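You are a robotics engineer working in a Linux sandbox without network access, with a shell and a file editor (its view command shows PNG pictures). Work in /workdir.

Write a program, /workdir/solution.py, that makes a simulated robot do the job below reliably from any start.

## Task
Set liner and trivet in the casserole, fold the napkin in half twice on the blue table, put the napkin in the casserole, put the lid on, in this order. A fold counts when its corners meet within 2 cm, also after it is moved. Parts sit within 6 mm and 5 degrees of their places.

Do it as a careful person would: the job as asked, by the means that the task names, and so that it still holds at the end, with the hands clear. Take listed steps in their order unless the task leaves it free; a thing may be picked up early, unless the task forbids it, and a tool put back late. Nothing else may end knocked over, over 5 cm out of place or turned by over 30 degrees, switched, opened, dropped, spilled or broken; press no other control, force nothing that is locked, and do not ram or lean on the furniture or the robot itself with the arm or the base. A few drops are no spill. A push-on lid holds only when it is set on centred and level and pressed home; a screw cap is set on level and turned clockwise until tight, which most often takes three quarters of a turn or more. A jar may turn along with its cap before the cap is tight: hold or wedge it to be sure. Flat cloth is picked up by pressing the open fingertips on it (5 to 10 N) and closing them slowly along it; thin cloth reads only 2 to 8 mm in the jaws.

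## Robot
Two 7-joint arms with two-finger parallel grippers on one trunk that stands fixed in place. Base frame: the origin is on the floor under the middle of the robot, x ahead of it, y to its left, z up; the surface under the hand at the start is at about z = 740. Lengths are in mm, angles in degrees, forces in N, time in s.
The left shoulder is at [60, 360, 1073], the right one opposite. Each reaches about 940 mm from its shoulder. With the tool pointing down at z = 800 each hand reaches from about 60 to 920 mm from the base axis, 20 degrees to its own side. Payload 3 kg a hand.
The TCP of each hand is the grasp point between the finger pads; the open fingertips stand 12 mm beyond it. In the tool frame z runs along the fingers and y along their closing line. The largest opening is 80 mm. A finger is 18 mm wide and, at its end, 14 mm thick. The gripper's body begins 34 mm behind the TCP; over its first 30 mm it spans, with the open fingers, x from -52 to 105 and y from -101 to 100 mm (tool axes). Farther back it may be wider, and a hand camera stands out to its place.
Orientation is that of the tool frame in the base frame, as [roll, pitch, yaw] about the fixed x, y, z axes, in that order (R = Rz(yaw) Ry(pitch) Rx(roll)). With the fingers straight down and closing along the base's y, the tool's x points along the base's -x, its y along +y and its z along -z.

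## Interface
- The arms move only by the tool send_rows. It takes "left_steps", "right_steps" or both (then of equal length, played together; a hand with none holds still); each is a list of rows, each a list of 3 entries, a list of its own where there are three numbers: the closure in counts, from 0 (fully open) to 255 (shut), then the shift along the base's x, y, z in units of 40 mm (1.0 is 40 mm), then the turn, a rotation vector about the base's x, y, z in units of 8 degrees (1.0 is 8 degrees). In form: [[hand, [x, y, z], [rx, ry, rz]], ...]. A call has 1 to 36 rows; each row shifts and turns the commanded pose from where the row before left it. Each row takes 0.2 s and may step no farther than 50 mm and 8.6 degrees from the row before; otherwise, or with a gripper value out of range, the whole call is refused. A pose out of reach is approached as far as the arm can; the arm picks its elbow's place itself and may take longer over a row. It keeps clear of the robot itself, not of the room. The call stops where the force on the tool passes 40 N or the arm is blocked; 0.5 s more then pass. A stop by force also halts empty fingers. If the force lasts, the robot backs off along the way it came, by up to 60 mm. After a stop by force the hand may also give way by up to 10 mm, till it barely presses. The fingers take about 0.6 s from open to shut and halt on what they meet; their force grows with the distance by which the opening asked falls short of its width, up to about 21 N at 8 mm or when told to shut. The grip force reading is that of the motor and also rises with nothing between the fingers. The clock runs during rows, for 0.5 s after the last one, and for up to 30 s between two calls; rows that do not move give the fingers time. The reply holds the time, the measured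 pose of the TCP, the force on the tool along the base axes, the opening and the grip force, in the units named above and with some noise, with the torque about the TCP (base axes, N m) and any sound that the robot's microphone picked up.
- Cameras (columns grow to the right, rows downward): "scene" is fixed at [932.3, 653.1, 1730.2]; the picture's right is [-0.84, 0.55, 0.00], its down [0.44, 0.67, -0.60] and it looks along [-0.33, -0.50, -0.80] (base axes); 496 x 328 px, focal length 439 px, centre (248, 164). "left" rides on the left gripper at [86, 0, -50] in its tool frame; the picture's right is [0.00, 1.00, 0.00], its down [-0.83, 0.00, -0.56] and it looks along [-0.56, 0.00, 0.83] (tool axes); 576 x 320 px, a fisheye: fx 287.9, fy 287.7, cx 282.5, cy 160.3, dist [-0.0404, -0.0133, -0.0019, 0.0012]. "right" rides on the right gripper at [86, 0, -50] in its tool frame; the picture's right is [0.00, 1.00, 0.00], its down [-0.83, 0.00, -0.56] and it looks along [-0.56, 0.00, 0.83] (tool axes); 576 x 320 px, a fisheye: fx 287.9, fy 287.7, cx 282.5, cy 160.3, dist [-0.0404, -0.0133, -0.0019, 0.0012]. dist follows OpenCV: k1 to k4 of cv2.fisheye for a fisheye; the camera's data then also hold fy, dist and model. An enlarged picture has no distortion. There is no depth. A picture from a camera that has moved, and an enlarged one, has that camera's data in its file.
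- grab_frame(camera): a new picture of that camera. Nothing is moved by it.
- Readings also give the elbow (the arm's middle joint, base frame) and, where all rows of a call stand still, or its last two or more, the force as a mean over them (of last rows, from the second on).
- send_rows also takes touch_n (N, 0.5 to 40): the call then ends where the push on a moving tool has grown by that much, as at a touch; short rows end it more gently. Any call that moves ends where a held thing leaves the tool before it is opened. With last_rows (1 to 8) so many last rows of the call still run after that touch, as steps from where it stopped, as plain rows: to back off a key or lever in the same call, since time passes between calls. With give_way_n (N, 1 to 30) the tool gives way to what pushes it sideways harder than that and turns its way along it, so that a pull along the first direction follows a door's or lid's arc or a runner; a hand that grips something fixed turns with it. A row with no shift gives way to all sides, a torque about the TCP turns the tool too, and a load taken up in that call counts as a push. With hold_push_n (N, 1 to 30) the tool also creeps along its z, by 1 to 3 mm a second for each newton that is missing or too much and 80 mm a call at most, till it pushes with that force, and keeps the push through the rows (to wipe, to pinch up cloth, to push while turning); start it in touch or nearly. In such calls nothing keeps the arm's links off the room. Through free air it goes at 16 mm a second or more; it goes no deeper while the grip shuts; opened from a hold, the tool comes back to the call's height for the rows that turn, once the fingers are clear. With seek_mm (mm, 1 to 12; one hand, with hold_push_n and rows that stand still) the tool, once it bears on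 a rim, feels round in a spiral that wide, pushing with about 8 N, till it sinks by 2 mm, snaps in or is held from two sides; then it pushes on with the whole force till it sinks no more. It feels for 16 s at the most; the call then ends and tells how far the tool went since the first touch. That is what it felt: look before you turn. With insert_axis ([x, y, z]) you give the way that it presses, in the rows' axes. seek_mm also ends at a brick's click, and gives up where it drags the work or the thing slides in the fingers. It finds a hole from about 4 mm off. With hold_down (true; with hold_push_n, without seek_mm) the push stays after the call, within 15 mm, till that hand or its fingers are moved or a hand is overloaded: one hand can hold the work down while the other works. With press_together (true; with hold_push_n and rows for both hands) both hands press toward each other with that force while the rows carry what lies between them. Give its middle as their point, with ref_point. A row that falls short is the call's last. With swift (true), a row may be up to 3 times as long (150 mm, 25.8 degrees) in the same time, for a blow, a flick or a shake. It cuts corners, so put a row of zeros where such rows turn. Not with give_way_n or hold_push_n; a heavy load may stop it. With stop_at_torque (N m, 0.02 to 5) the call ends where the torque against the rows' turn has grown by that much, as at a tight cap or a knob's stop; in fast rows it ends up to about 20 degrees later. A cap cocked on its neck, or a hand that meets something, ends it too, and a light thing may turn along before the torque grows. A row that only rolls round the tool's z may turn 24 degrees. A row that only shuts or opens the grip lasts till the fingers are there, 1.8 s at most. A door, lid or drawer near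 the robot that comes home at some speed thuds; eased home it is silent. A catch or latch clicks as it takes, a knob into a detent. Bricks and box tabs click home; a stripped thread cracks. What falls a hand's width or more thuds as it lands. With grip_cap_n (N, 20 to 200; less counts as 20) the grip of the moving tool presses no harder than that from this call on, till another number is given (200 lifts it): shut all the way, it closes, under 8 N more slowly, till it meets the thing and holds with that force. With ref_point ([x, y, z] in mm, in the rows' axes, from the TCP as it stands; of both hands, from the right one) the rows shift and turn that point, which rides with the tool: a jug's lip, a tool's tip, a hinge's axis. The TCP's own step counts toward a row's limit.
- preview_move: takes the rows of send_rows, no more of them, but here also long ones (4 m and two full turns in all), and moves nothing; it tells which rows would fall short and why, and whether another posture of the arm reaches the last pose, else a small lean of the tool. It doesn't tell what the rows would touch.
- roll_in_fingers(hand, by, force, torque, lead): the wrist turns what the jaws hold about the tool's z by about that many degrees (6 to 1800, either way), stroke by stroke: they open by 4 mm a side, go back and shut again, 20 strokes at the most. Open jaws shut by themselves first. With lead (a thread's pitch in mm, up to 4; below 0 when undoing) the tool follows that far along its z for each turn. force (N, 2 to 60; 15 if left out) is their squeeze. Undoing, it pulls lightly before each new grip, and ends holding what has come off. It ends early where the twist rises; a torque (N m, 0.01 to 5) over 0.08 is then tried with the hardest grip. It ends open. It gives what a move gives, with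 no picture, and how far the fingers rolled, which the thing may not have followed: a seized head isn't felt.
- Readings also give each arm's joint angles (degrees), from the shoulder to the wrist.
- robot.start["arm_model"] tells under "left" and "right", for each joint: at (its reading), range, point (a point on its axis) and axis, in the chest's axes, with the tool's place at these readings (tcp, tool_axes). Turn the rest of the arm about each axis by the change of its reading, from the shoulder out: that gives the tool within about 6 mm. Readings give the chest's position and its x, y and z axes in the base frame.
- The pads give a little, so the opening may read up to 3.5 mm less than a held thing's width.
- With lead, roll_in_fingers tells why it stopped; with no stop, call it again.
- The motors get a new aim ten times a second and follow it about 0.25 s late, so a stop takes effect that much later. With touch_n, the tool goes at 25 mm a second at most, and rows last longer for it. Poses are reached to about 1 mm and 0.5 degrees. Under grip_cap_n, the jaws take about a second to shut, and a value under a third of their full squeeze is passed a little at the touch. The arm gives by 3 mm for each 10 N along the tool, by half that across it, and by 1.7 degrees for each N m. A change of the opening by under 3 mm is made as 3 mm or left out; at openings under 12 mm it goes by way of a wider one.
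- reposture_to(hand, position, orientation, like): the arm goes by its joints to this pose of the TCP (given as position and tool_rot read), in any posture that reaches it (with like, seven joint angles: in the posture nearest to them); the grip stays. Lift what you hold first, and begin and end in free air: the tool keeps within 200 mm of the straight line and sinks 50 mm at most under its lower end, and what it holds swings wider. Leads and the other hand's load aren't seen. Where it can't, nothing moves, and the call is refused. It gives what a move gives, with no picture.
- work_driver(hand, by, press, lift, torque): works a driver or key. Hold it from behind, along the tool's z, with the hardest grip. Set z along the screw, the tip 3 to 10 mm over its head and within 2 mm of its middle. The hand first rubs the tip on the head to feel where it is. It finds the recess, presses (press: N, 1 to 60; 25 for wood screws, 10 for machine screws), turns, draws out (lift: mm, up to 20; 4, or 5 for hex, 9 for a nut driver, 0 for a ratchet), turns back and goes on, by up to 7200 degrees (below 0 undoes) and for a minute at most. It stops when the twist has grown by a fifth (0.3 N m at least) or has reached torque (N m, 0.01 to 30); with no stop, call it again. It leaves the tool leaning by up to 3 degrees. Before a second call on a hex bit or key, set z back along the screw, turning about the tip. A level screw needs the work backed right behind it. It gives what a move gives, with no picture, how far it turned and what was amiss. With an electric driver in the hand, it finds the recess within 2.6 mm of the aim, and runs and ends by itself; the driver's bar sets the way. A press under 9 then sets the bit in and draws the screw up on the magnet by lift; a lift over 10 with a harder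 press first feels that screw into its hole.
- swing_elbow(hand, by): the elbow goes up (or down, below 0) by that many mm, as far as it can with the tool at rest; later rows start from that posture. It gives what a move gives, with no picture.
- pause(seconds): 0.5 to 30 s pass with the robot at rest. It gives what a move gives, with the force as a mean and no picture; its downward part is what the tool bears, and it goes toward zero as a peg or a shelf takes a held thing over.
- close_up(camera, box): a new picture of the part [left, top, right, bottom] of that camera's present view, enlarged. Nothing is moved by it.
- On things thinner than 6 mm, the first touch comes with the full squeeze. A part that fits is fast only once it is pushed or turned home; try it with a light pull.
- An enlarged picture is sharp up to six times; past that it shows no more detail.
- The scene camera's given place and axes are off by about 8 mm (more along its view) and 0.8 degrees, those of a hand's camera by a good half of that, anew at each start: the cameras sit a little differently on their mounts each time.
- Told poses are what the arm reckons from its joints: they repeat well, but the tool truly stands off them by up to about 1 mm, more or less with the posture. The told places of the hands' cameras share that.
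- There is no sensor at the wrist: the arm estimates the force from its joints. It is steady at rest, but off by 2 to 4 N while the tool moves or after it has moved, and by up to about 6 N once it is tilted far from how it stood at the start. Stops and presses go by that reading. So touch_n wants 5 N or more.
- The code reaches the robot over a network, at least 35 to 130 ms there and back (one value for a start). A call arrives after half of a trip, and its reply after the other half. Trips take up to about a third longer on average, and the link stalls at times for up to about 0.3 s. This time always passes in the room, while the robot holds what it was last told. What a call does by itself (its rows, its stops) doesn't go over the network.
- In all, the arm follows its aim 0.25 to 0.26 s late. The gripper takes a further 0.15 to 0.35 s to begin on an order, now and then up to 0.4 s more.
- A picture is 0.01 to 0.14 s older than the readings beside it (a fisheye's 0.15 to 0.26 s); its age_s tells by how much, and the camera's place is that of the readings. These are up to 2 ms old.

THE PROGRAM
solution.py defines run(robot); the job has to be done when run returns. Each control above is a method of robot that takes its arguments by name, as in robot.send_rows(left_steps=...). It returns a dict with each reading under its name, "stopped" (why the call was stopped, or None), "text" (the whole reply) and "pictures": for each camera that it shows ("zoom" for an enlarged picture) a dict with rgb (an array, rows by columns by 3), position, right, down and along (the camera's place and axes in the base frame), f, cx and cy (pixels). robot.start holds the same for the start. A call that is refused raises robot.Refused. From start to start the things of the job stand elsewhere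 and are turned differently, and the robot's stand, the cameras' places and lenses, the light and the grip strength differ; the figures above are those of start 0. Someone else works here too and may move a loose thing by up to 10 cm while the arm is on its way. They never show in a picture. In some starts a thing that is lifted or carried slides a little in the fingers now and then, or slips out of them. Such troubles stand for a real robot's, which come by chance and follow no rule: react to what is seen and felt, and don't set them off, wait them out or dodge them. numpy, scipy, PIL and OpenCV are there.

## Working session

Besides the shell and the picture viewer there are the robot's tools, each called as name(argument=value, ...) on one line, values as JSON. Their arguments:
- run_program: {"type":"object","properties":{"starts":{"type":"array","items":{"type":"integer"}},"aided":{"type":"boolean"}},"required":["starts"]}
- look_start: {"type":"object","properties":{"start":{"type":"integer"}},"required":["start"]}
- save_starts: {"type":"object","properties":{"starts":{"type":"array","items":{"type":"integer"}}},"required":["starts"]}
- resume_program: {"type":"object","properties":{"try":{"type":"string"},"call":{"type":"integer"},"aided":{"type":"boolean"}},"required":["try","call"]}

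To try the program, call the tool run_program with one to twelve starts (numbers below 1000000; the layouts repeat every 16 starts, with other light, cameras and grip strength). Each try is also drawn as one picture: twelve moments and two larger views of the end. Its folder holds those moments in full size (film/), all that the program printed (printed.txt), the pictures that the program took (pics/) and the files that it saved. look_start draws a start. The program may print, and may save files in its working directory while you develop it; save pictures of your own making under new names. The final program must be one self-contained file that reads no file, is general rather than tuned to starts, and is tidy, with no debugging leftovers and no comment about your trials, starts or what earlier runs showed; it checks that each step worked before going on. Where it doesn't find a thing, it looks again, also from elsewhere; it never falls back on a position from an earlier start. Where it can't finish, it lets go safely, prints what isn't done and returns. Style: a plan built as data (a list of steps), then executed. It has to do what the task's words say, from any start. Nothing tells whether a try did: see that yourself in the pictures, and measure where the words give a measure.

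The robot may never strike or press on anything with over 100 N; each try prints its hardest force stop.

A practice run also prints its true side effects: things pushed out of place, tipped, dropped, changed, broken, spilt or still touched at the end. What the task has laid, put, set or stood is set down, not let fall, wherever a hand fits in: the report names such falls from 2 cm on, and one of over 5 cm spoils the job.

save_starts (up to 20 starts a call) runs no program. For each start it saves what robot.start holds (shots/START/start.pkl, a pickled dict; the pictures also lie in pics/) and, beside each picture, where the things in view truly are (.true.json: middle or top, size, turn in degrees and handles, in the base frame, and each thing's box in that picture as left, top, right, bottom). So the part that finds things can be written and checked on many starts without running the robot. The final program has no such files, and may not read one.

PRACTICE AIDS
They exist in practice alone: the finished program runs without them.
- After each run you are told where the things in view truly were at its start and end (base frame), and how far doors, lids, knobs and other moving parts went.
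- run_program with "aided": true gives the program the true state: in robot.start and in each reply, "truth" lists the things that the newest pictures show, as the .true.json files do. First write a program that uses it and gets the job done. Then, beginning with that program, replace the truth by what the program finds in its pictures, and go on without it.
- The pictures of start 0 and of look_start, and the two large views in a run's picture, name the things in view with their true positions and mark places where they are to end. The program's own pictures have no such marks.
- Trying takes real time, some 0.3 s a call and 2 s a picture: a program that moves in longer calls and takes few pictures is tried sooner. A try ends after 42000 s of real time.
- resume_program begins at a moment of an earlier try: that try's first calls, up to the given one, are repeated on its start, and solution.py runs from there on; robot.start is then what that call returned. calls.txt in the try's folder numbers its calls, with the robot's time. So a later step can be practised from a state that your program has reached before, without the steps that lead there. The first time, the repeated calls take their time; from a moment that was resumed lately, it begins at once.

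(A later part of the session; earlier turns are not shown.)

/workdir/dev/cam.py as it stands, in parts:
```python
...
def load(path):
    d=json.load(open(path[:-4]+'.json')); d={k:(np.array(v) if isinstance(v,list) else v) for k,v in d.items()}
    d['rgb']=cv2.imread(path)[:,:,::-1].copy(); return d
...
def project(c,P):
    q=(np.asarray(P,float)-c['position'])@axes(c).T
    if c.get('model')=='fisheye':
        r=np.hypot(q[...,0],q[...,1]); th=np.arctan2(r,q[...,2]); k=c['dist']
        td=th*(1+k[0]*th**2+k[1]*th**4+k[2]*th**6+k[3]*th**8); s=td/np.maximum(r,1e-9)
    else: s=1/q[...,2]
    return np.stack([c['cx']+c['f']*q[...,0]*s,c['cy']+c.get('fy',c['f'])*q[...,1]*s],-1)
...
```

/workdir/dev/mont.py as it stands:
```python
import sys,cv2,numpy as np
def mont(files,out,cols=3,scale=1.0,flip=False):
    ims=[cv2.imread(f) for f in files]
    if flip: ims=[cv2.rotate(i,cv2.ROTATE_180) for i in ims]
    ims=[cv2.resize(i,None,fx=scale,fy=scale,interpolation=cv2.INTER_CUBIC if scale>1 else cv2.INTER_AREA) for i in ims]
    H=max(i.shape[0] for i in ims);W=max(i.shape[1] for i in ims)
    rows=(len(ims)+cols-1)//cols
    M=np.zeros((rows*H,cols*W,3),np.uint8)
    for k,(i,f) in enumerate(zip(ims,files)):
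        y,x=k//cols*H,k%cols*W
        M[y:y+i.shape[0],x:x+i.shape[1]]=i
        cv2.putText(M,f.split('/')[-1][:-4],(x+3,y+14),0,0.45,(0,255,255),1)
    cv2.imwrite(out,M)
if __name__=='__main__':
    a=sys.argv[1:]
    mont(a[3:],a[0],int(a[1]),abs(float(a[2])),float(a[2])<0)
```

View /workdir/dev/all_scene.png

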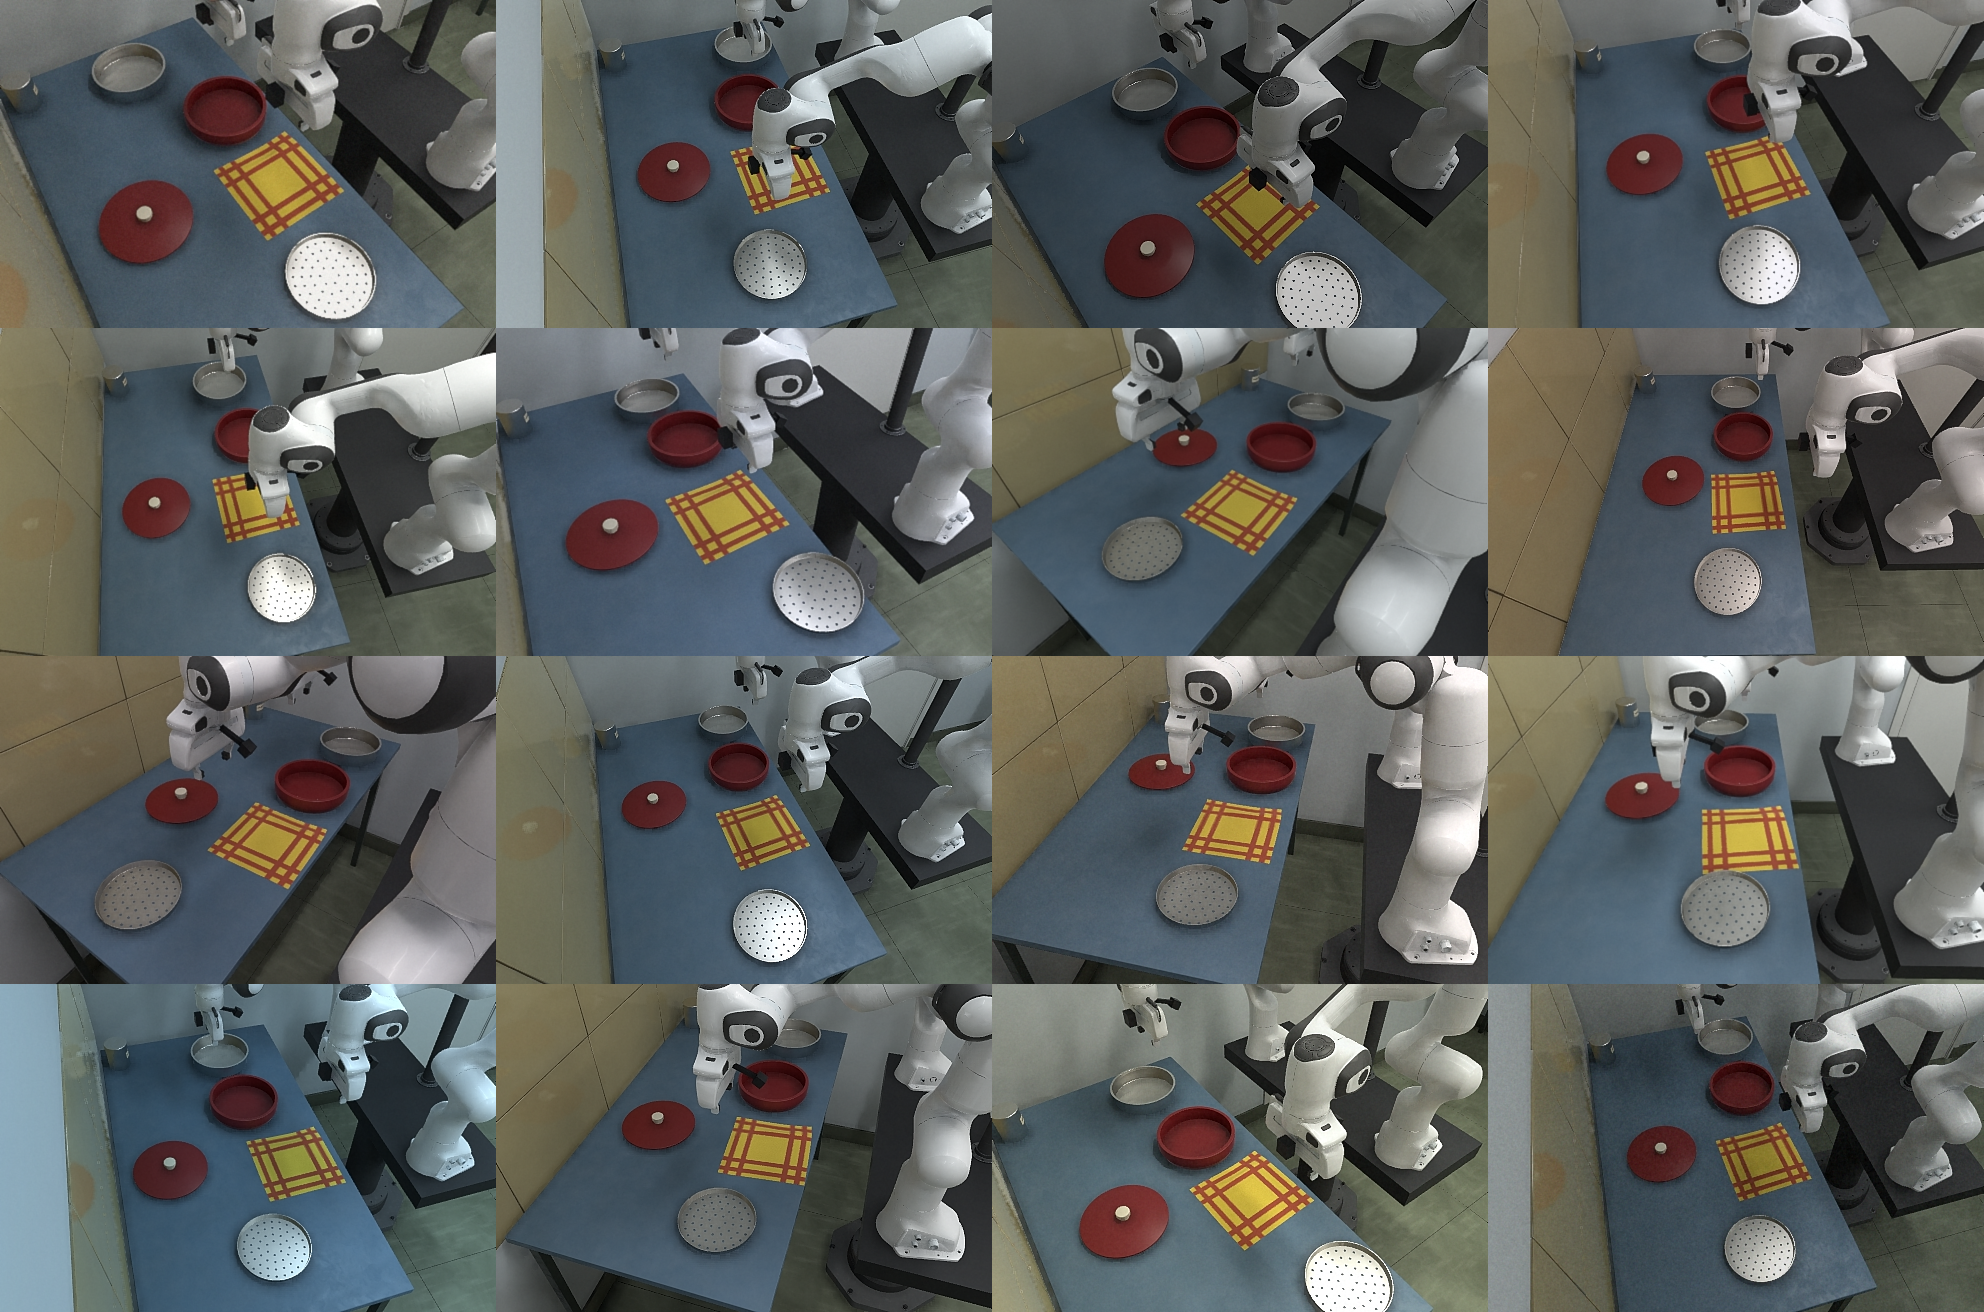

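```bash
cd /workdir; P=runs/017_start3/pics; python3 dev/mont.py dev/m.png 3 1 $P/006_right.png $P/009_right.png $P/016_right.png $P/023_right.png $P/027_right.png $P/038_left.png $P/042_left.png $P/045_left.png $P/052_right.png $P/057_left.png $P/068_left.png $P/076_left.png $P/086_right.png $P/093_right.png $P/102_right.png
```

```text
(no output)
```

View /workdir/dev/m.png

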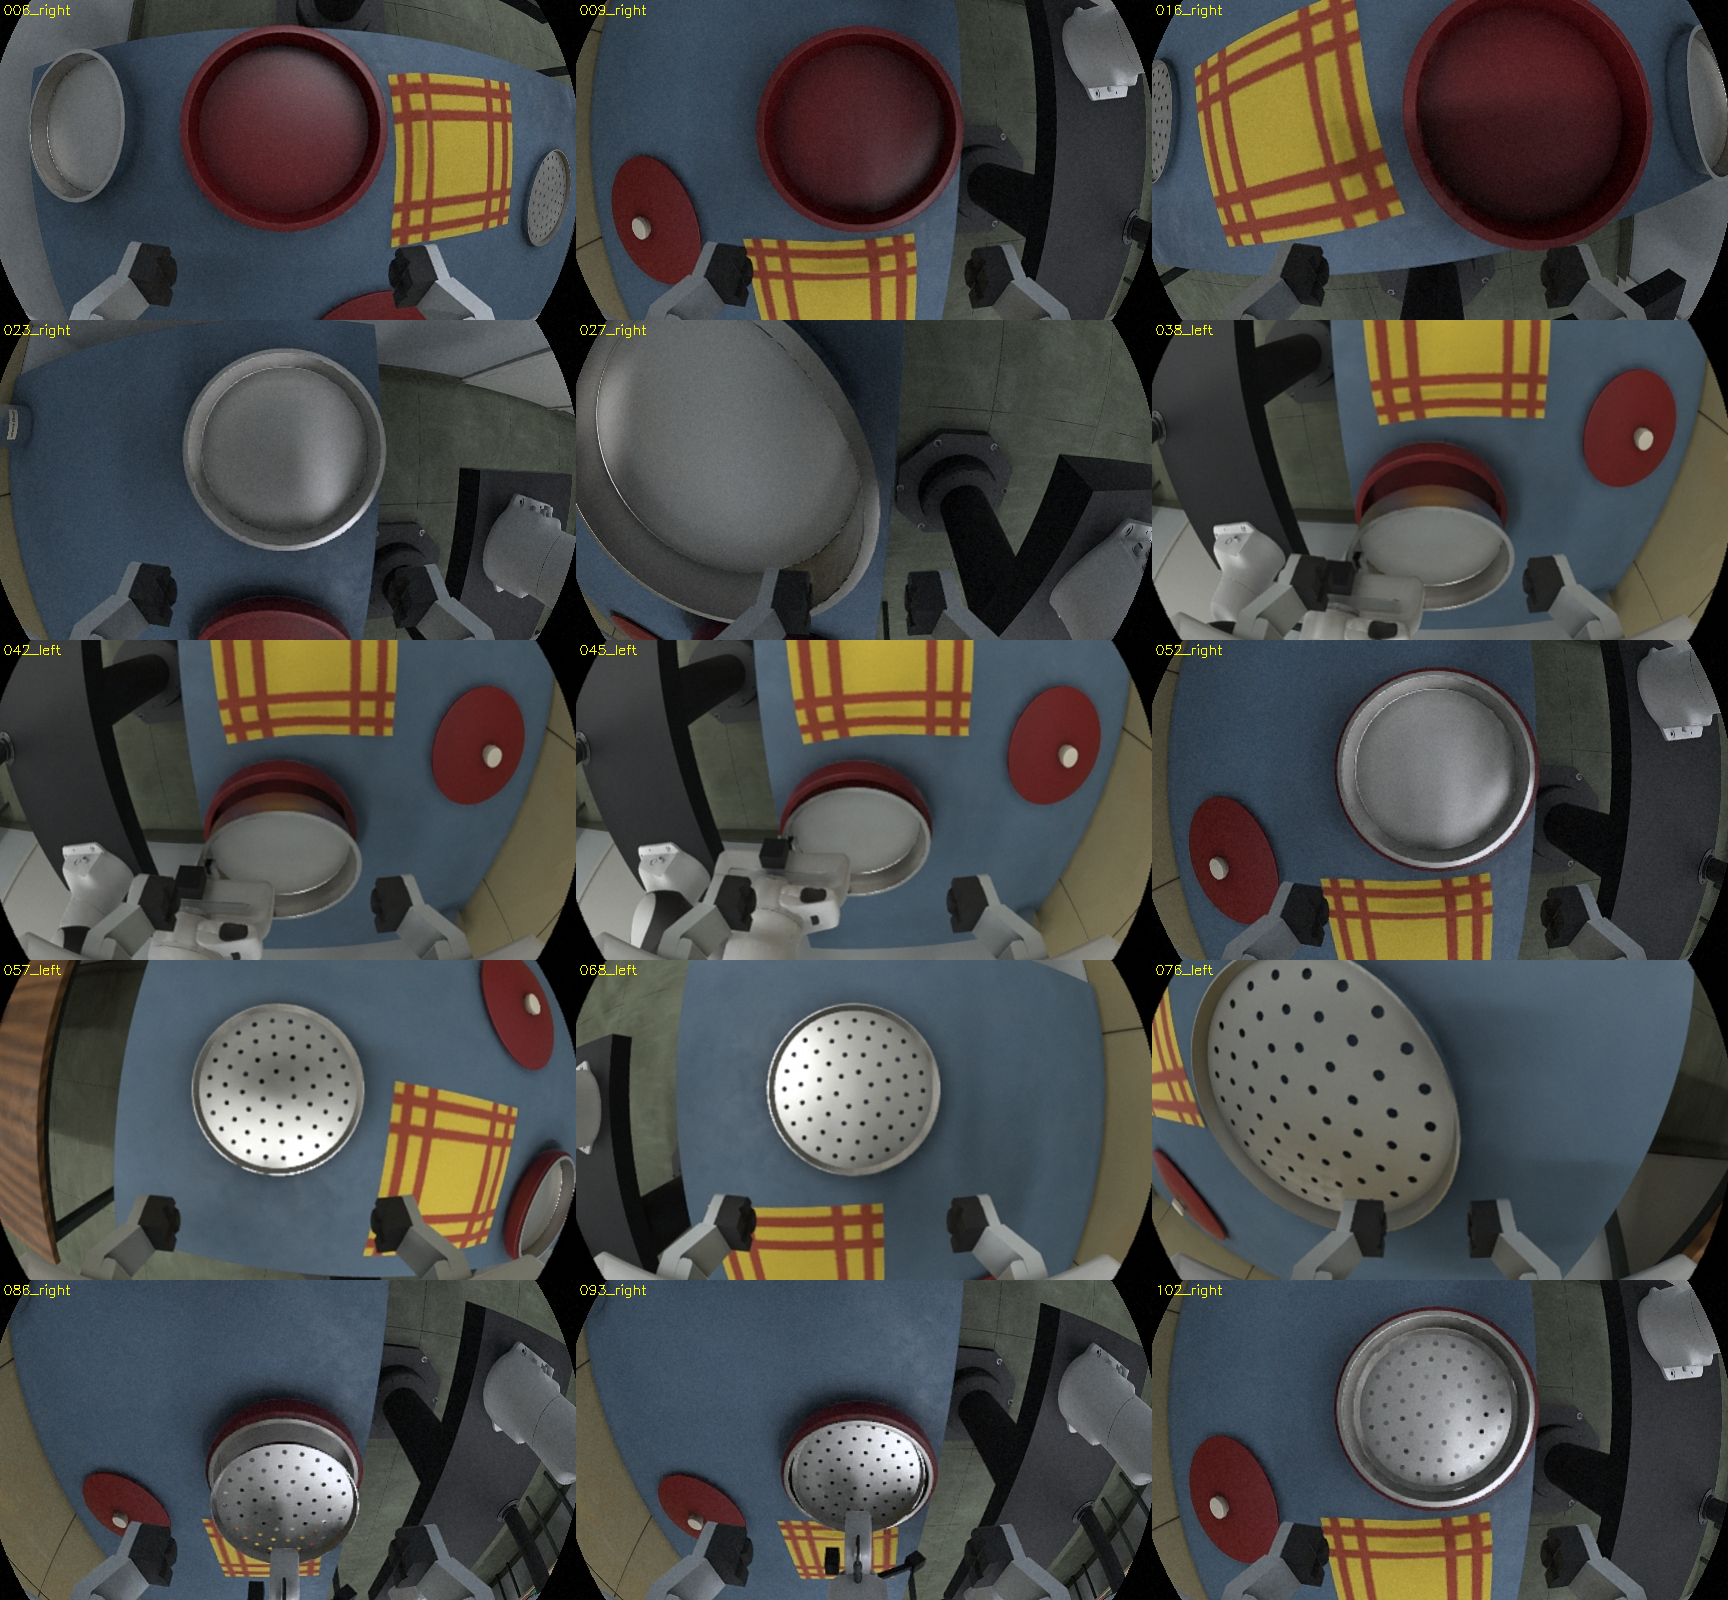

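View /workdir/dev/all_left.png

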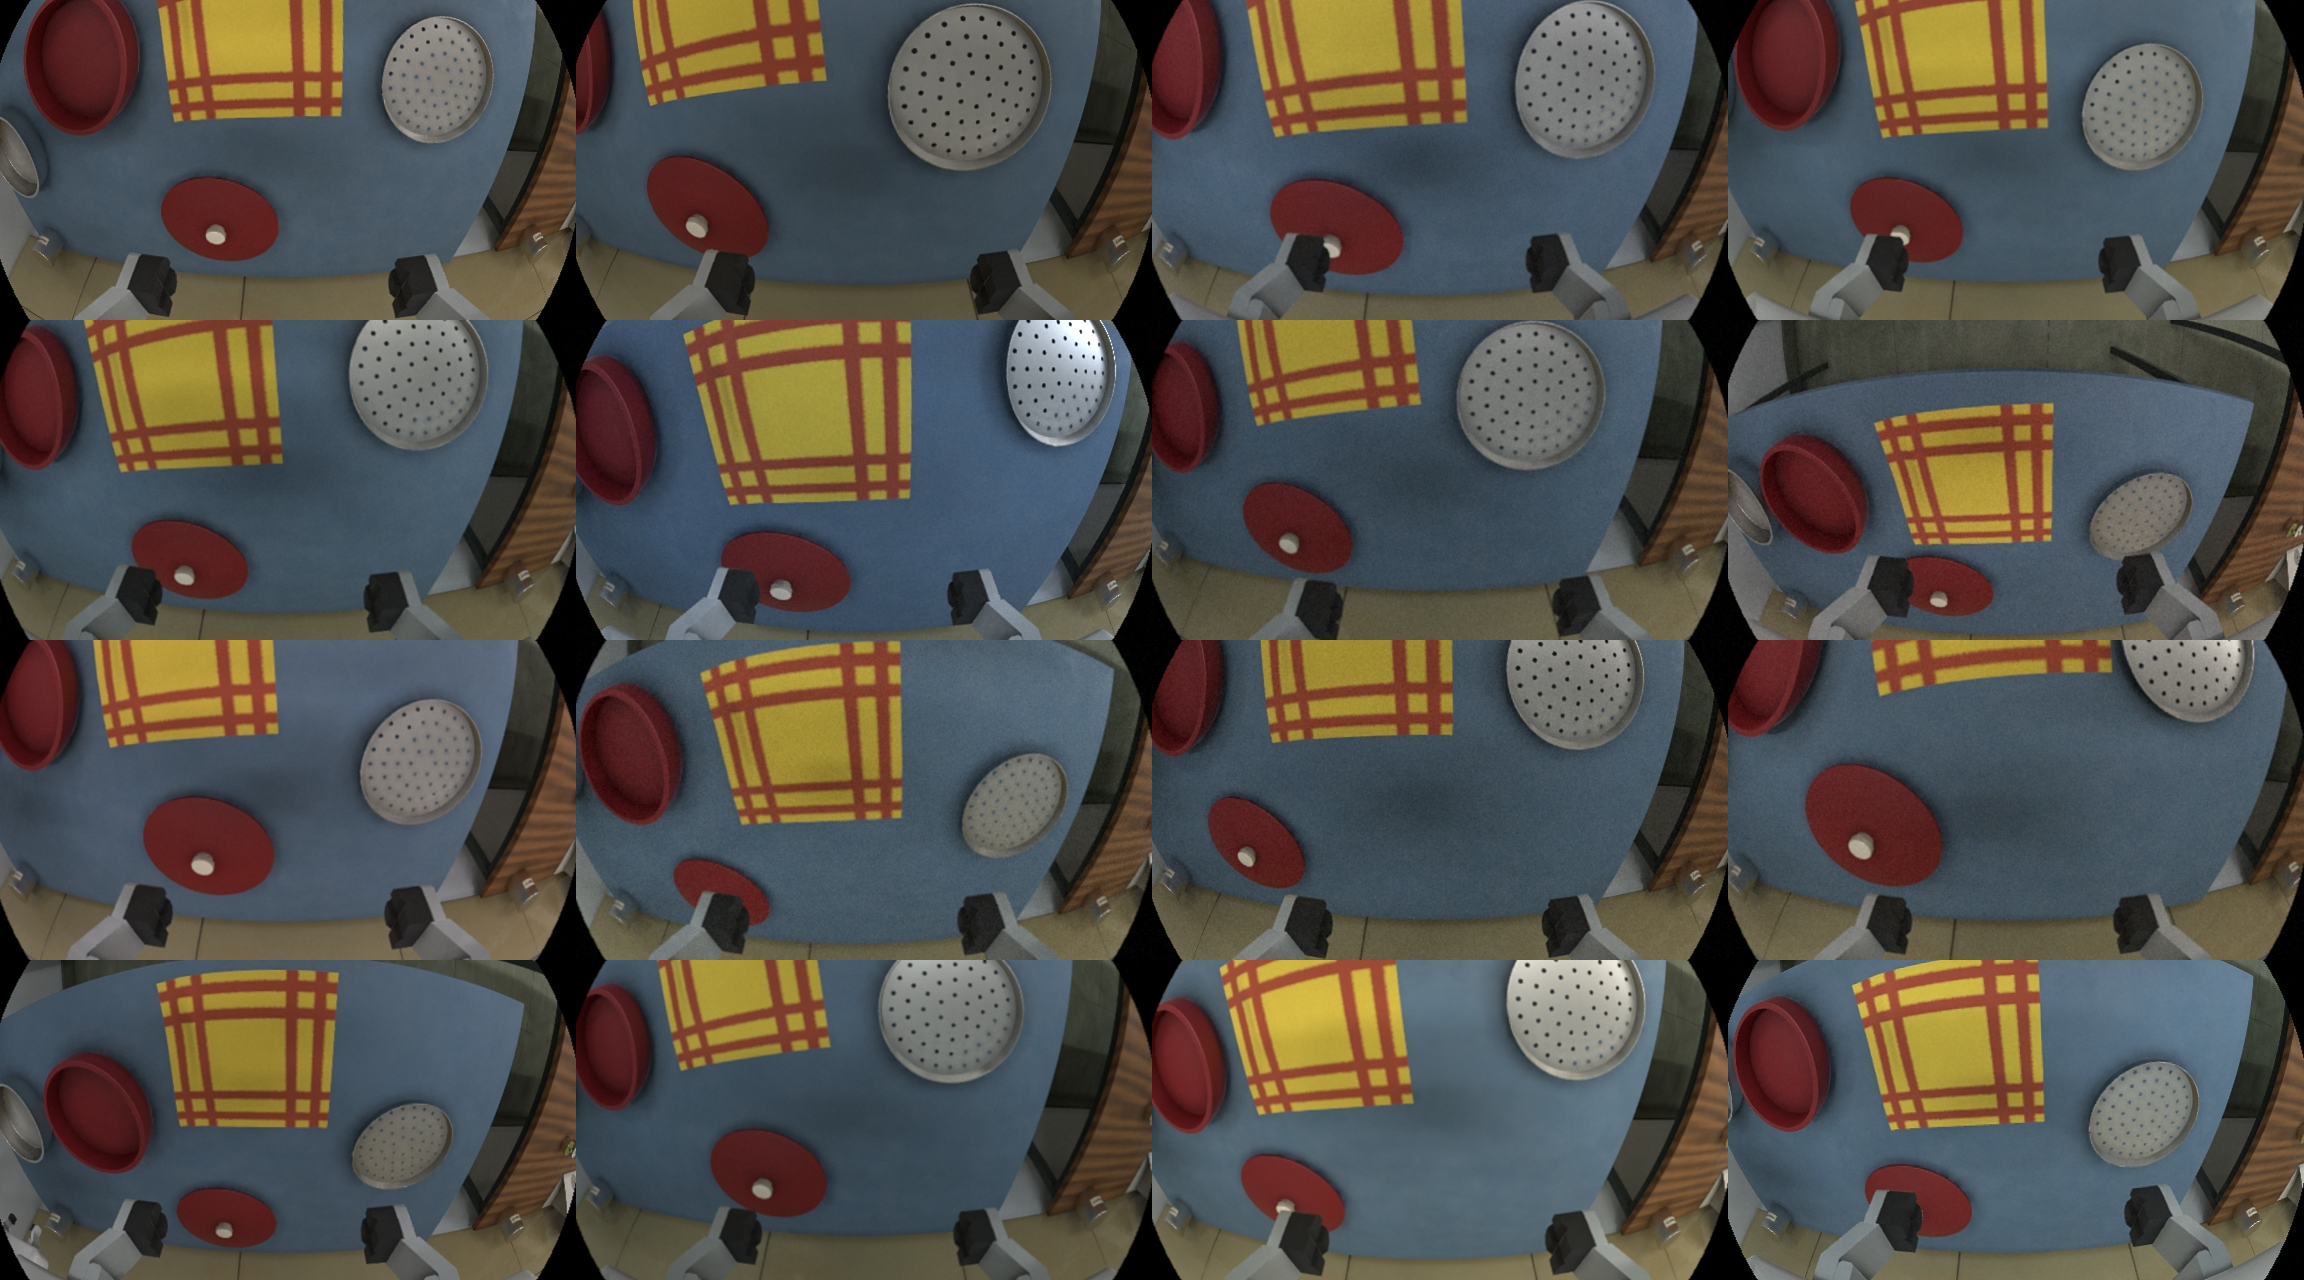

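```bash
cd /workdir; P=runs/025_start8/pics; Q=runs/025_start9/pics; ls $Q | grep png | tr '\n' ' '; python3 dev/mont.py dev/m.png 3 1 $P/017_left.png $P/028_left.png $P/029_right.png $P/037_left.png $P/048_left.png $P/049_right.png $P/061_left.png $P/080_left.png $P/090_right.png; cat runs/025_start8/printed.txt; cat runs/020_start7/printed.txt
```

```text
000_left.png 000_right.png 000_scene.png 001_scene.png 006_left.png 017_left.png 028_left.png 029_right.png 037_left.png 038_right.png 048_left.png 049_right.png 055_left.png 059_zoom.png 060_zoom.png 061_left.png 066_zoom.png 067_zoom.png 072_zoom.png 073_zoom.png 074_left.png 080_left.png 090_right.png 091_right.png V k=11 tilt1=22 st=16 b=14 h=18
 pinched 1.9 1.9 [ 12.  15. -12. -15.] ERR1 al [-7. -4.] lat [0. 0.] top 12.0
 gathered [18. 18. 15. 16.] (4.8, 2.9)
 fold2  w4.8/2.7 S11 al[ 5  3 -3 -5] lat[ 3 -2 -1  0] top26
 free   w43.7/43.7 S11 al[ 5  3 -3 -5] lat[ 3 -3 -1  0] top21
 scoop  w2.2/4.1 S12 al[ 6  3 -4 -5] lat[ 3 -2 -1  0] top37
 laid   w2.0/3.9 S13 al[ 7  3 -6 -5] lat[ 0 -4  1  3] top55
 in     w80.1/80.1 S14 al[ 8  3 -5 -6] lat[ 0 -4  1  2] top30
  centre off 7
VARIANT 1 {'w': 54, 'off': 5}
 spot2 [570. 240.   0.] 31.608047062662877
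 gathered [18. 18. 20. 19.] 9.7 9.4 754.55
 hang    w8.3/2.3 spread 109 al [  2  36  -4 -34] lat [-19 -46  33  32] z [ 1  1 17 34] top 143 open 0.11
 laid    w8.3/2.3 spread 90 al [-31  14   5  12] lat [-18 -53  37  35] z [1 0 1 4] top 28 open 0.28
 free    w79.6/79.9 spread 92 al [-30  15   4  11] lat [-18 -54  37  34] z [1 0 1 4] top 29 open 0.31
 regrip  w2.9/2.5 spread 89 al [-29  19  -4  13] lat [-25 -49  37  38] z [1 1 1 3] top 32 open 0.24
 hang    w2.9/2.5 spread 106 al [-6 24 -9 -9] lat [-24 -50  40  34] z [ 70  60  89 115] top 216 open 0.08
 low     w2.9/2.5 spread 97 al [ -5  25  -4 -17] lat [-26 -46  38  34] z [17 17 25 52] top 156 open 0.09
 laid    w2.9/2.5 spread 91 al [-31  18  -4  17] lat [-27 -49  39  38] z [17 17 17 19] top 70 open 0.24
 in      w79.9/79.9 spread 92 al [-30  19  -4  15] lat [-26 -51  38  38] z [17 17 17 19] top 41 open 0.30
  centre off [-12.   7.  -7.]
lid left -194.4517704274726 34
 touch 774.1
 width 37.4
  TRUE casserole lid [902.0, 143.0, 796.0] tilt 0
   STOP t 334.5 stopped in row 5 (left hand): the held thing left the tool; the commanded pose is now the  {} [-0.4, 0.8, -0.6] [0.1, 1.1, -0.4]
Traceback (most recent call last):
  File "solution.py", line 442, in run
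    x.lid()
    ~~~~~^^
  File "solution.py", line 430, in lid
    a.raise_to(h, 810, 5); s.snap(h); s.show('casserole lid'); a.raise_to(h, 880, 10)
                                                               ~~~~~~~~~~^^^^^^^^^^^^
<run_path>.Trouble: stopped in row 5 (left hand): the held thing left the tool; the commanded pose is now the measured one
TROUBLE stopped in row 5 (left hand): the held thing left the tool; the commanded pose is now the measured one
```

View /workdir/dev/m.png

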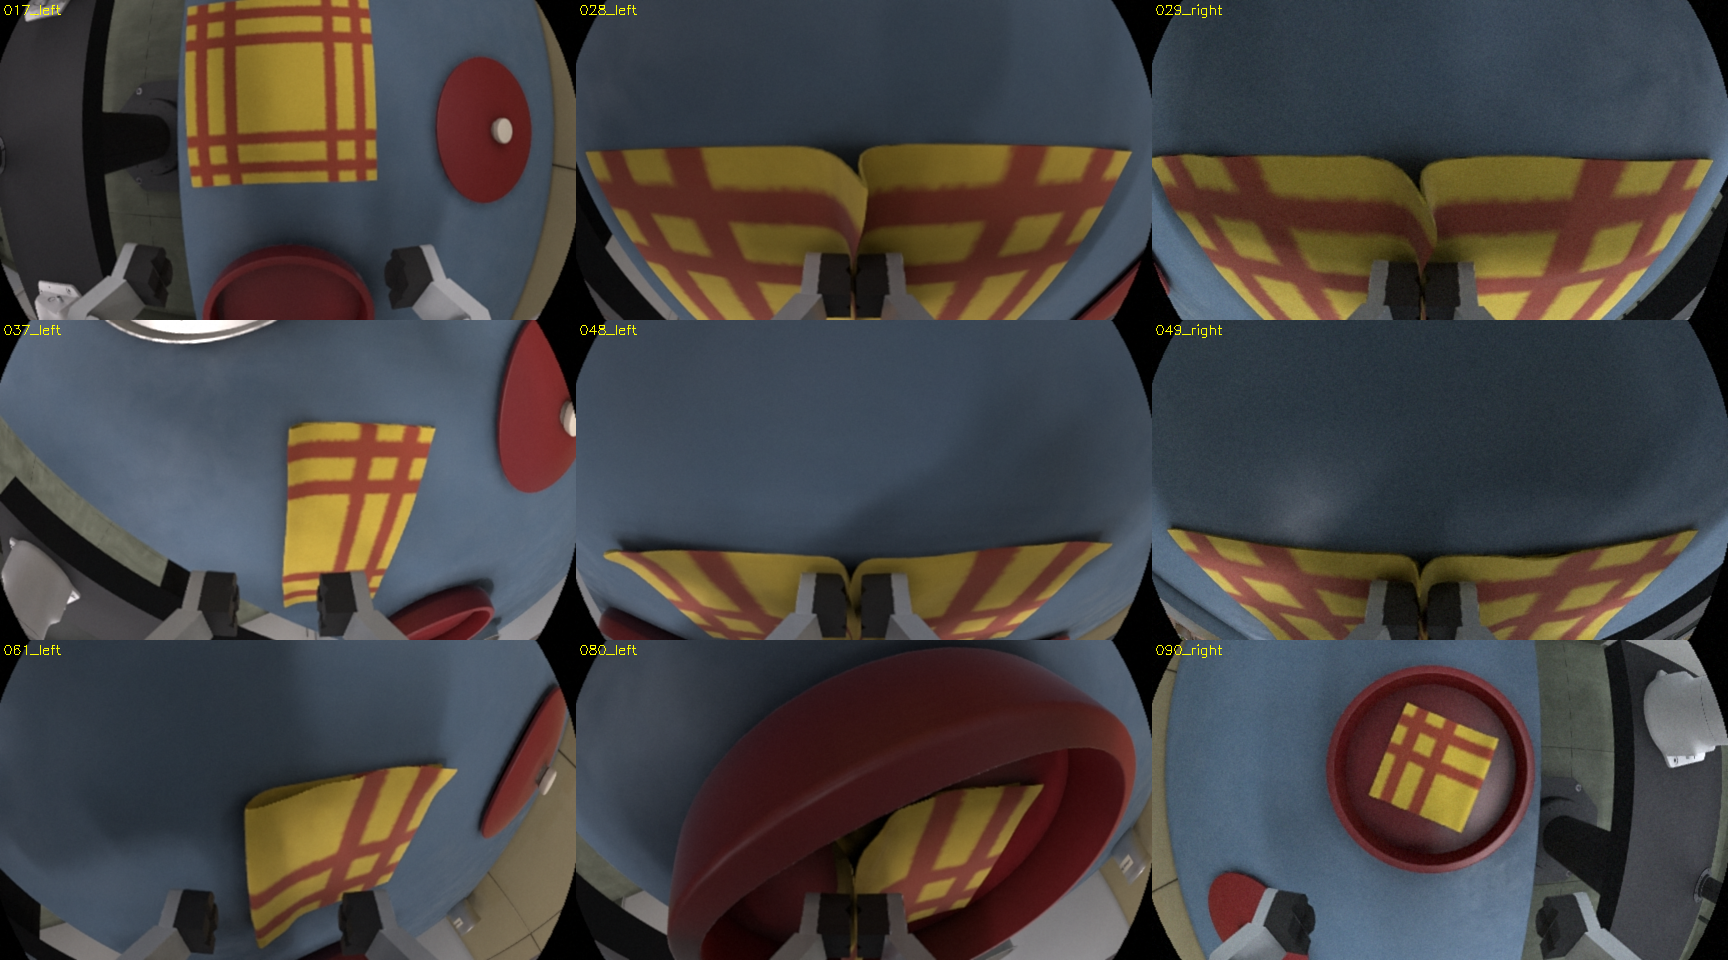

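```bash
cd /workdir/dev; cat > colstat.py <<'E'
import sys,json,glob,pickle; from cam import *
import cv2
np.set_printoptions(precision=2,suppress=True,linewidth=200)
for s in range(16):
  for h in ('left','right'):
    c=load(f'../shots/{s}/pics/000_{h}.png'); T={t['name']:t for t in json.load(open(f'../shots/{s}/pics/000_scene.true.json'))['things'] if 'centre' in t}
    rgb=cv2.GaussianBlur(c['rgb'].astype(np.float32),(0,0),1.0)+4
    px=rgb.reshape(-1,3); px=px[px.sum(1)>90]; ratio=px[:,0]/px[:,2]
    tab=np.median(px[ratio<np.percentile(ratio,30)],0)
    n=rgb/(tab/tab[2]/[0.6,0.8,1])
    out=[s,h,tab.round()]
    for name,z,r in (('casserole',796,118),('casserole lid',755,80),('steel liner',794,112.5),('steel trivet',742,60),('napkin',742,30)):
        if name not in T: continue
        a=np.linspace(0,6.28,40); P=np.array(T[name]['centre'])*[1,1,0]+np.c_[r*np.cos(a),r*np.sin(a),z+0*a]
        uv=project(c,P).round().astype(int); ok=(uv[:,0]>20)&(uv[:,0]<556)&(uv[:,1]>0)&(uv[:,1]<230)
        if ok.sum()>15:
            v=np.median(n[uv[ok,1],uv[ok,0]],0); out+=[name.split()[-1][:3],(v/v.sum())[[0,2]]]
    if s%2==0 or h=='left': print(*out)
E
python3 colstat.py; python3 -c "
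import pickle;d=pickle.load(open('../shots/0/start.pkl','rb'));print(d.keys());print({k:(v if k!='rgb' else v.shape) for k,v in d['pictures']['left'].items()})"
```

```text
0 left [ 74.  88. 100.] cas [0.5  0.26] lid [0.53 0.24] lin [0.29 0.36] tri [0.31 0.35] nap [0.42 0.17]
0 right [63. 76. 88.] cas [0.46 0.28] lin [0.32 0.34] tri [0.31 0.35] nap [0.42 0.17]
1 left [62. 76. 85.] lid [0.53 0.24] tri [0.31 0.35] nap [0.42 0.17]
2 left [ 73.  90. 107.] lid [0.52 0.25] tri [0.31 0.35] nap [0.42 0.17]
2 right [68. 83. 96.] cas [0.5  0.27] lin [0.31 0.36] nap [0.42 0.18]
3 left [ 72.  90. 102.] cas [0.51 0.26] lid [0.53 0.24] tri [0.31 0.35] nap [0.42 0.17]
4 left [68. 85. 98.] cas [0.48 0.28] tri [0.31 0.35] nap [0.43 0.17]
4 right [73. 78. 82.] cas [0.5  0.27] lid [0.52 0.24] lin [0.3  0.36] nap [0.42 0.18]
5 left [ 67.  88. 110.] cas [0.5  0.27] tri [0.31 0.35] nap [0.42 0.17]
6 left [61. 77. 90.] cas [0.51 0.26] lid [0.54 0.24] tri [0.31 0.35] nap [0.43 0.17]
6 right [62. 78. 89.] cas [0.46 0.29] lid [0.51 0.25] lin [0.31 0.35] nap [0.42 0.18]
7 left [ 76.  90. 104.] cas [0.49 0.28] lin [0.3  0.37] tri [0.32 0.34] nap [0.42 0.17]
8 left [ 76.  89. 104.] cas [0.41 0.32] lid [0.52 0.25] tri [0.31 0.35] nap [0.42 0.17]
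8 right [ 70.  88. 104.] cas [0.47 0.28] lid [0.52 0.25] lin [0.28 0.38] nap [0.42 0.18]
9 left [ 74.  92. 105.] cas [0.53 0.25] tri [0.32 0.34] nap [0.43 0.17]
10 left [65. 80. 91.] lid [0.53 0.25] tri [0.31 0.35] nap [0.43 0.17]
10 right [66. 82. 93.] cas [0.5  0.27] lin [0.31 0.36] nap [0.42 0.18]
11 left [ 74.  89. 101.] lid [0.53 0.24] tri [0.31 0.35]
12 left [68. 83. 97.] cas [0.48 0.27] lin [0.29 0.39] tri [0.32 0.33] nap [0.43 0.17]
12 right [55. 68. 79.] cas [0.5  0.27] lid [0.51 0.25] lin [0.3  0.36] nap [0.43 0.17]
13 left [62. 78. 90.] cas [0.49 0.27] lid [0.53 0.24] tri [0.31 0.35] nap [0.43 0.17]
14 left [ 86. 106. 118.] cas [0.49 0.27] tri [0.31 0.35] nap [0.42 0.17]
14 right [60. 79. 91.] cas [0.49 0.27] lid [0.53 0.24] lin [0.3  0.36] nap [0.42 0.18]
15 left [ 83. 104. 120.] cas [0.49 0.27] tri [0.31 0.35] nap [0.42 0.17]
dict_keys(['stopped', 'text', 't', 'left_position', 'left_tool_rot', 'left_contact_force', 'left_ft_torque', 'left_grip_width', 'left_gripper_force', 'left_joint angles', 'left_elbow', 'right_position', 'right_tool_rot', 'right_contact_force', 'right_ft_torque', 'right_grip_width', 'right_gripper_force', 'right_joint angles', 'right_elbow', 'chest position', 'chest axes', 'pictures', 'arm_model'])
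{'position': array([ 440.6,  180.6, 1138.6]), 'right': array([ 1.9e-03,  1.0e+00, -3.0e-04]), 'down': array([ 0.8265, -0.0014,  0.5629]), 'along': array([ 0.5629, -0.0014, -0.8265]), 'f': 287.9, 'cx': 282.5, 'cy': 160.3, 'fy': 287.7, 'dist': array([-0.0404, -0.0133, -0.0019,  0.0012]), 'model': 'fisheye', 'age_s': 0.198, 'rgb': (320, 576, 3)}
```

```bash
cd /workdir/dev; python3 -c "
from cam import *
c=load('../shots/0/pics/000_left.png'); r=c['rgb']
for p in ((150,330),(230,350),(30,250),(60,80),(200,250),(80,440),(300,300),(108,250)): print(p,r[p[0]-2:p[0]+3,p[1]-2:p[1]+3].mean((0,1)).round())
c=load('../runs/025_start8/pics/049_right.png'); r=c['rgb']
for p in ((100,330),(250,340),(230,420),(265,400),(280,290)): print(p,r[p[0]-2:p[0]+3,p[1]-2:p[1]+3].mean((0,1)).round())
"; cp ../shots/0/pics/000_left.png m2.png
```

```text
(150, 330) [68. 81. 92.]
(230, 350) [70. 86. 98.]
(30, 250) [189. 161.  60.]
(60, 80) [89. 34. 35.]
(200, 250) [96. 36. 34.]
(80, 440) [131. 128. 120.]
(300, 300) [106.  97.  72.]
(108, 250) [150. 101.  47.]
(100, 330) [42. 52. 60.]
(250, 340) [111.  98.  42.]
(230, 420) [25. 22. 12.]
(265, 400) [95. 53. 48.]
(280, 290) [19. 17. 14.]
```

View /workdir/dev/m2.png

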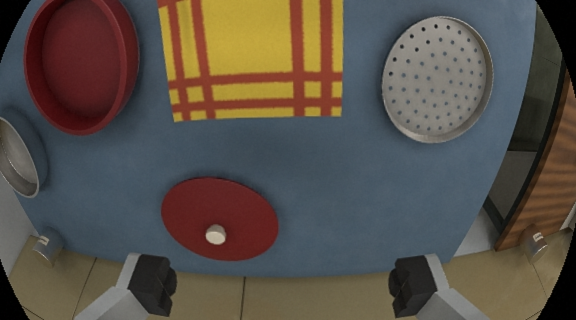

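```bash
cd /workdir/dev; python3 -c "
import pickle,numpy as np
from scipy.spatial.transform import Rotation as R
np.set_printoptions(precision=1,suppress=True,linewidth=200)
for s in range(0,16):
  d=pickle.load(open(f'../shots/{s}/start.pkl','rb')); o=[s]
  for h in ('left','right'):
    c=d['pictures'][h]; M=R.from_euler('xyz',d[h+'_tool_rot'],degrees=True).as_matrix(); a=c['along']@M
    o+=[(c['position']-d[h+'_position'])@M, round(np.degrees(np.arctan2(-a[0],a[2])),1), round(np.degrees(a[1]),1), c['f'], c['cy'], np.array(d[h+'_position']).round()]
  print(*o)
print(d['arm_model']['left'])
"; cat ../runs/017_start3/printed.txt | head -30
```

```text
0 [ 86.6  -0.6 -52. ] 34.3 -0.1 287.9 160.3 [ 527.  181. 1087.] [ 85.5   0.7 -51. ] 34.2 -0.1 287.9 160.3 [ 494. -162. 1051.]
1 [ 86.3  -0.5 -52. ] 34.2 0.0 287.9 160.3 [ 624.  262. 1002.] [ 85.2   0.6 -51.1] 34.2 0.0 287.9 160.3 [ 526. -253. 1007.]
2 [ 86.2  -0.5 -52. ] 34.2 -0.0 287.9 160.3 [572. 232. 996.] [ 85.4   0.4 -51.3] 34.2 -0.0 287.9 160.3 [ 478. -244. 1036.]
3 [ 86.5  -0.5 -51.9] 34.3 -0.0 287.9 160.3 [ 538.  165. 1058.] [ 85.2   0.4 -51. ] 34.3 -0.1 287.9 160.3 [ 491. -268. 1062.]
4 [ 86.3  -0.5 -52.2] 34.2 -0.0 287.9 160.3 [ 524.  215. 1036.] [ 85.4   0.4 -51. ] 34.3 -0.0 287.9 160.3 [ 543. -307. 1043.]
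5 [ 86.4  -0.5 -52.1] 34.3 -0.1 287.9 160.3 [500. 154. 992.] [ 85.2   0.4 -50.7] 34.2 -0.0 287.9 160.3 [ 532. -275. 1068.]
6 [ 86.3  -0.5 -52. ] 34.2 0.0 287.9 160.3 [ 604.  300. 1056.] [ 84.9   0.5 -50.8] 34.2 0.0 287.9 160.3 [ 602. -296. 1049.]
7 [ 86.4  -0.3 -51.8] 34.1 0.0 287.9 160.3 [ 444.  300. 1053.] [ 85.2   0.5 -50.9] 34.2 0.0 287.9 160.3 [ 570. -119. 1058.]
8 [ 86.4  -0.2 -51.9] 34.3 -0.0 287.9 160.3 [ 552.  171. 1052.] [ 85.2   0.4 -51.2] 34.2 -0.0 287.9 160.3 [ 588. -287. 1043.]
9 [ 86.1  -0.2 -51.5] 34.3 0.1 287.9 160.3 [ 509.  205. 1045.] [ 85.5   0.5 -50.9] 34.2 0.1 287.9 160.3 [ 505. -181. 1078.]
10 [ 86.5  -0.3 -51.7] 34.3 -0.0 287.9 160.3 [ 642.  190. 1044.] [ 85.4   0.7 -51.2] 34.2 -0.1 287.9 160.3 [ 560. -313. 1037.]
11 [ 86.3  -0.4 -52.1] 34.2 0.1 287.9 160.3 [655. 146. 997.] [ 85.1   0.5 -50.8] 34.2 0.0 287.9 160.3 [ 497. -315. 1001.]
12 [ 86.1  -0.7 -51.8] 34.2 -0.0 287.9 160.3 [ 426.  287. 1088.] [ 85.3   0.6 -51.1] 34.2 -0.0 287.9 160.3 [ 664. -169. 1001.]
13 [ 86.5  -0.6 -51.6] 34.1 -0.0 287.9 160.3 [ 558.  358. 1070.] [ 85.1   0.3 -50.4] 34.1 -0.0 287.9 160.3 [ 514. -172. 1069.]
14 [ 86.3   0.1 -52. ] 34.2 -0.1 287.9 160.3 [ 545.  400. 1037.] [ 85.3   0.4 -50.6] 34.2 -0.0 287.9 160.3 [ 618. -165. 1096.]
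15 [ 87.5  -0.2 -51.1] 34.1 0.0 287.9 160.3 [ 466.  276. 1062.] [ 85.4   0.8 -50.9] 34.1 -0.0 287.9 160.3 [ 646. -236. 1037.]
{'at': [4.71, -22.65, 6.52, 143.57, 2.93, 59.0, 9.23], 'range': [[-164.0, 164.0], [-99.0, 99.0], [-164.0, 164.0], [6.0, 174.0], [-164.0, 164.0], [-33.0, 179.0], [-209.0, 119.0]], 'point': [[60.0, 360.0, 0.0], [60.0, 360.0, 0.0], [-61.3, 370.0, 291.6], [13.3, 354.4, 323.2], [379.4, 290.7, 195.9], [379.4, 290.7, 195.9], [466.2, 276.6, 88.9]], 'axis': [[0.0, 0.0, -1.0], [0.0822, 0.9966, 0.0], [0.3838, -0.0316, -0.9229], [0.1861, 0.9816, 0.0437], [-0.8459, 0.1374, 0.5153], [0.1603, 0.9871, -0.0001], [0.0003, 0.0, 1.0]], 'slides': [False, False, False, False, False, False, False], 'tcp': [466.2, 276.6, -11.1], 'tool_axes': [[-1.0, -0.0002, 0.0003], [-0.0002, 1.0, 0.0], [-0.0003, 0.0, -1.0]]}
VARIANT 0 {}
steel liner gripped at 783.0 2.2 22.5
 in hand [ 0. -5.  0.] 1
 touch at 808.2
  TRUE steel liner [482.0, -197.0, 791.0] tilt 1
  TRUE steel liner [482.0, -195.0, 775.0] tilt 0
  TRUE casserole [481.0, -195.0, 768.0] tilt 0
steel trivet gripped at 758.2 3.7 21.5
 in hand [-1.  4.  0.] 12
 touch at 814.2
  TRUE steel trivet [482.0, -195.0, 784.0] tilt 12
  TRUE steel trivet [482.0, -193.0, 762.0] tilt 0
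  TRUE casserole [481.0, -195.0, 768.0] tilt 0
drag 50 50.72044230749114
 dragged [[-3, 47, 0], [-4, 47, 0], [-4, 47, 0], [-3, 47, 0]]
 spot 1 [520. 135.   0.] 36.22572260278014
 spot -1 [545. 165.   0.] 38.17305217166893
 pinched 753.15 1.9 1.9
ERR1 [-4. -3.  3.] [  3. -11.   2.]
 spot2 [515. 135.   0.] 48.57197639336715
Traceback (most recent call last):
  File "solution.py", line 413, in run
    end = x.fold2(d1, v)
  File "solution.py", line 365, in fold2
    pr = s.pinch(Pair(c[0], c[1], 755, line, v['gap'], v['lean'], 0).shifted(-v['off']), v['w'], 10)
  File "solution.py", line 306, in pinch
    a.move_all(pr._replace(z=830).poses()); a.move_all(pr._replace(z=pr.z + 22).poses(), 15)
    ~~~~~~~~~~^^^^^^^^^^^^^^^^^^^^^^^^^^^^
<run_path>.Trouble: the left hand fell short of its pose
TROUBLE the left hand fell short of its pose t: 207.2
```

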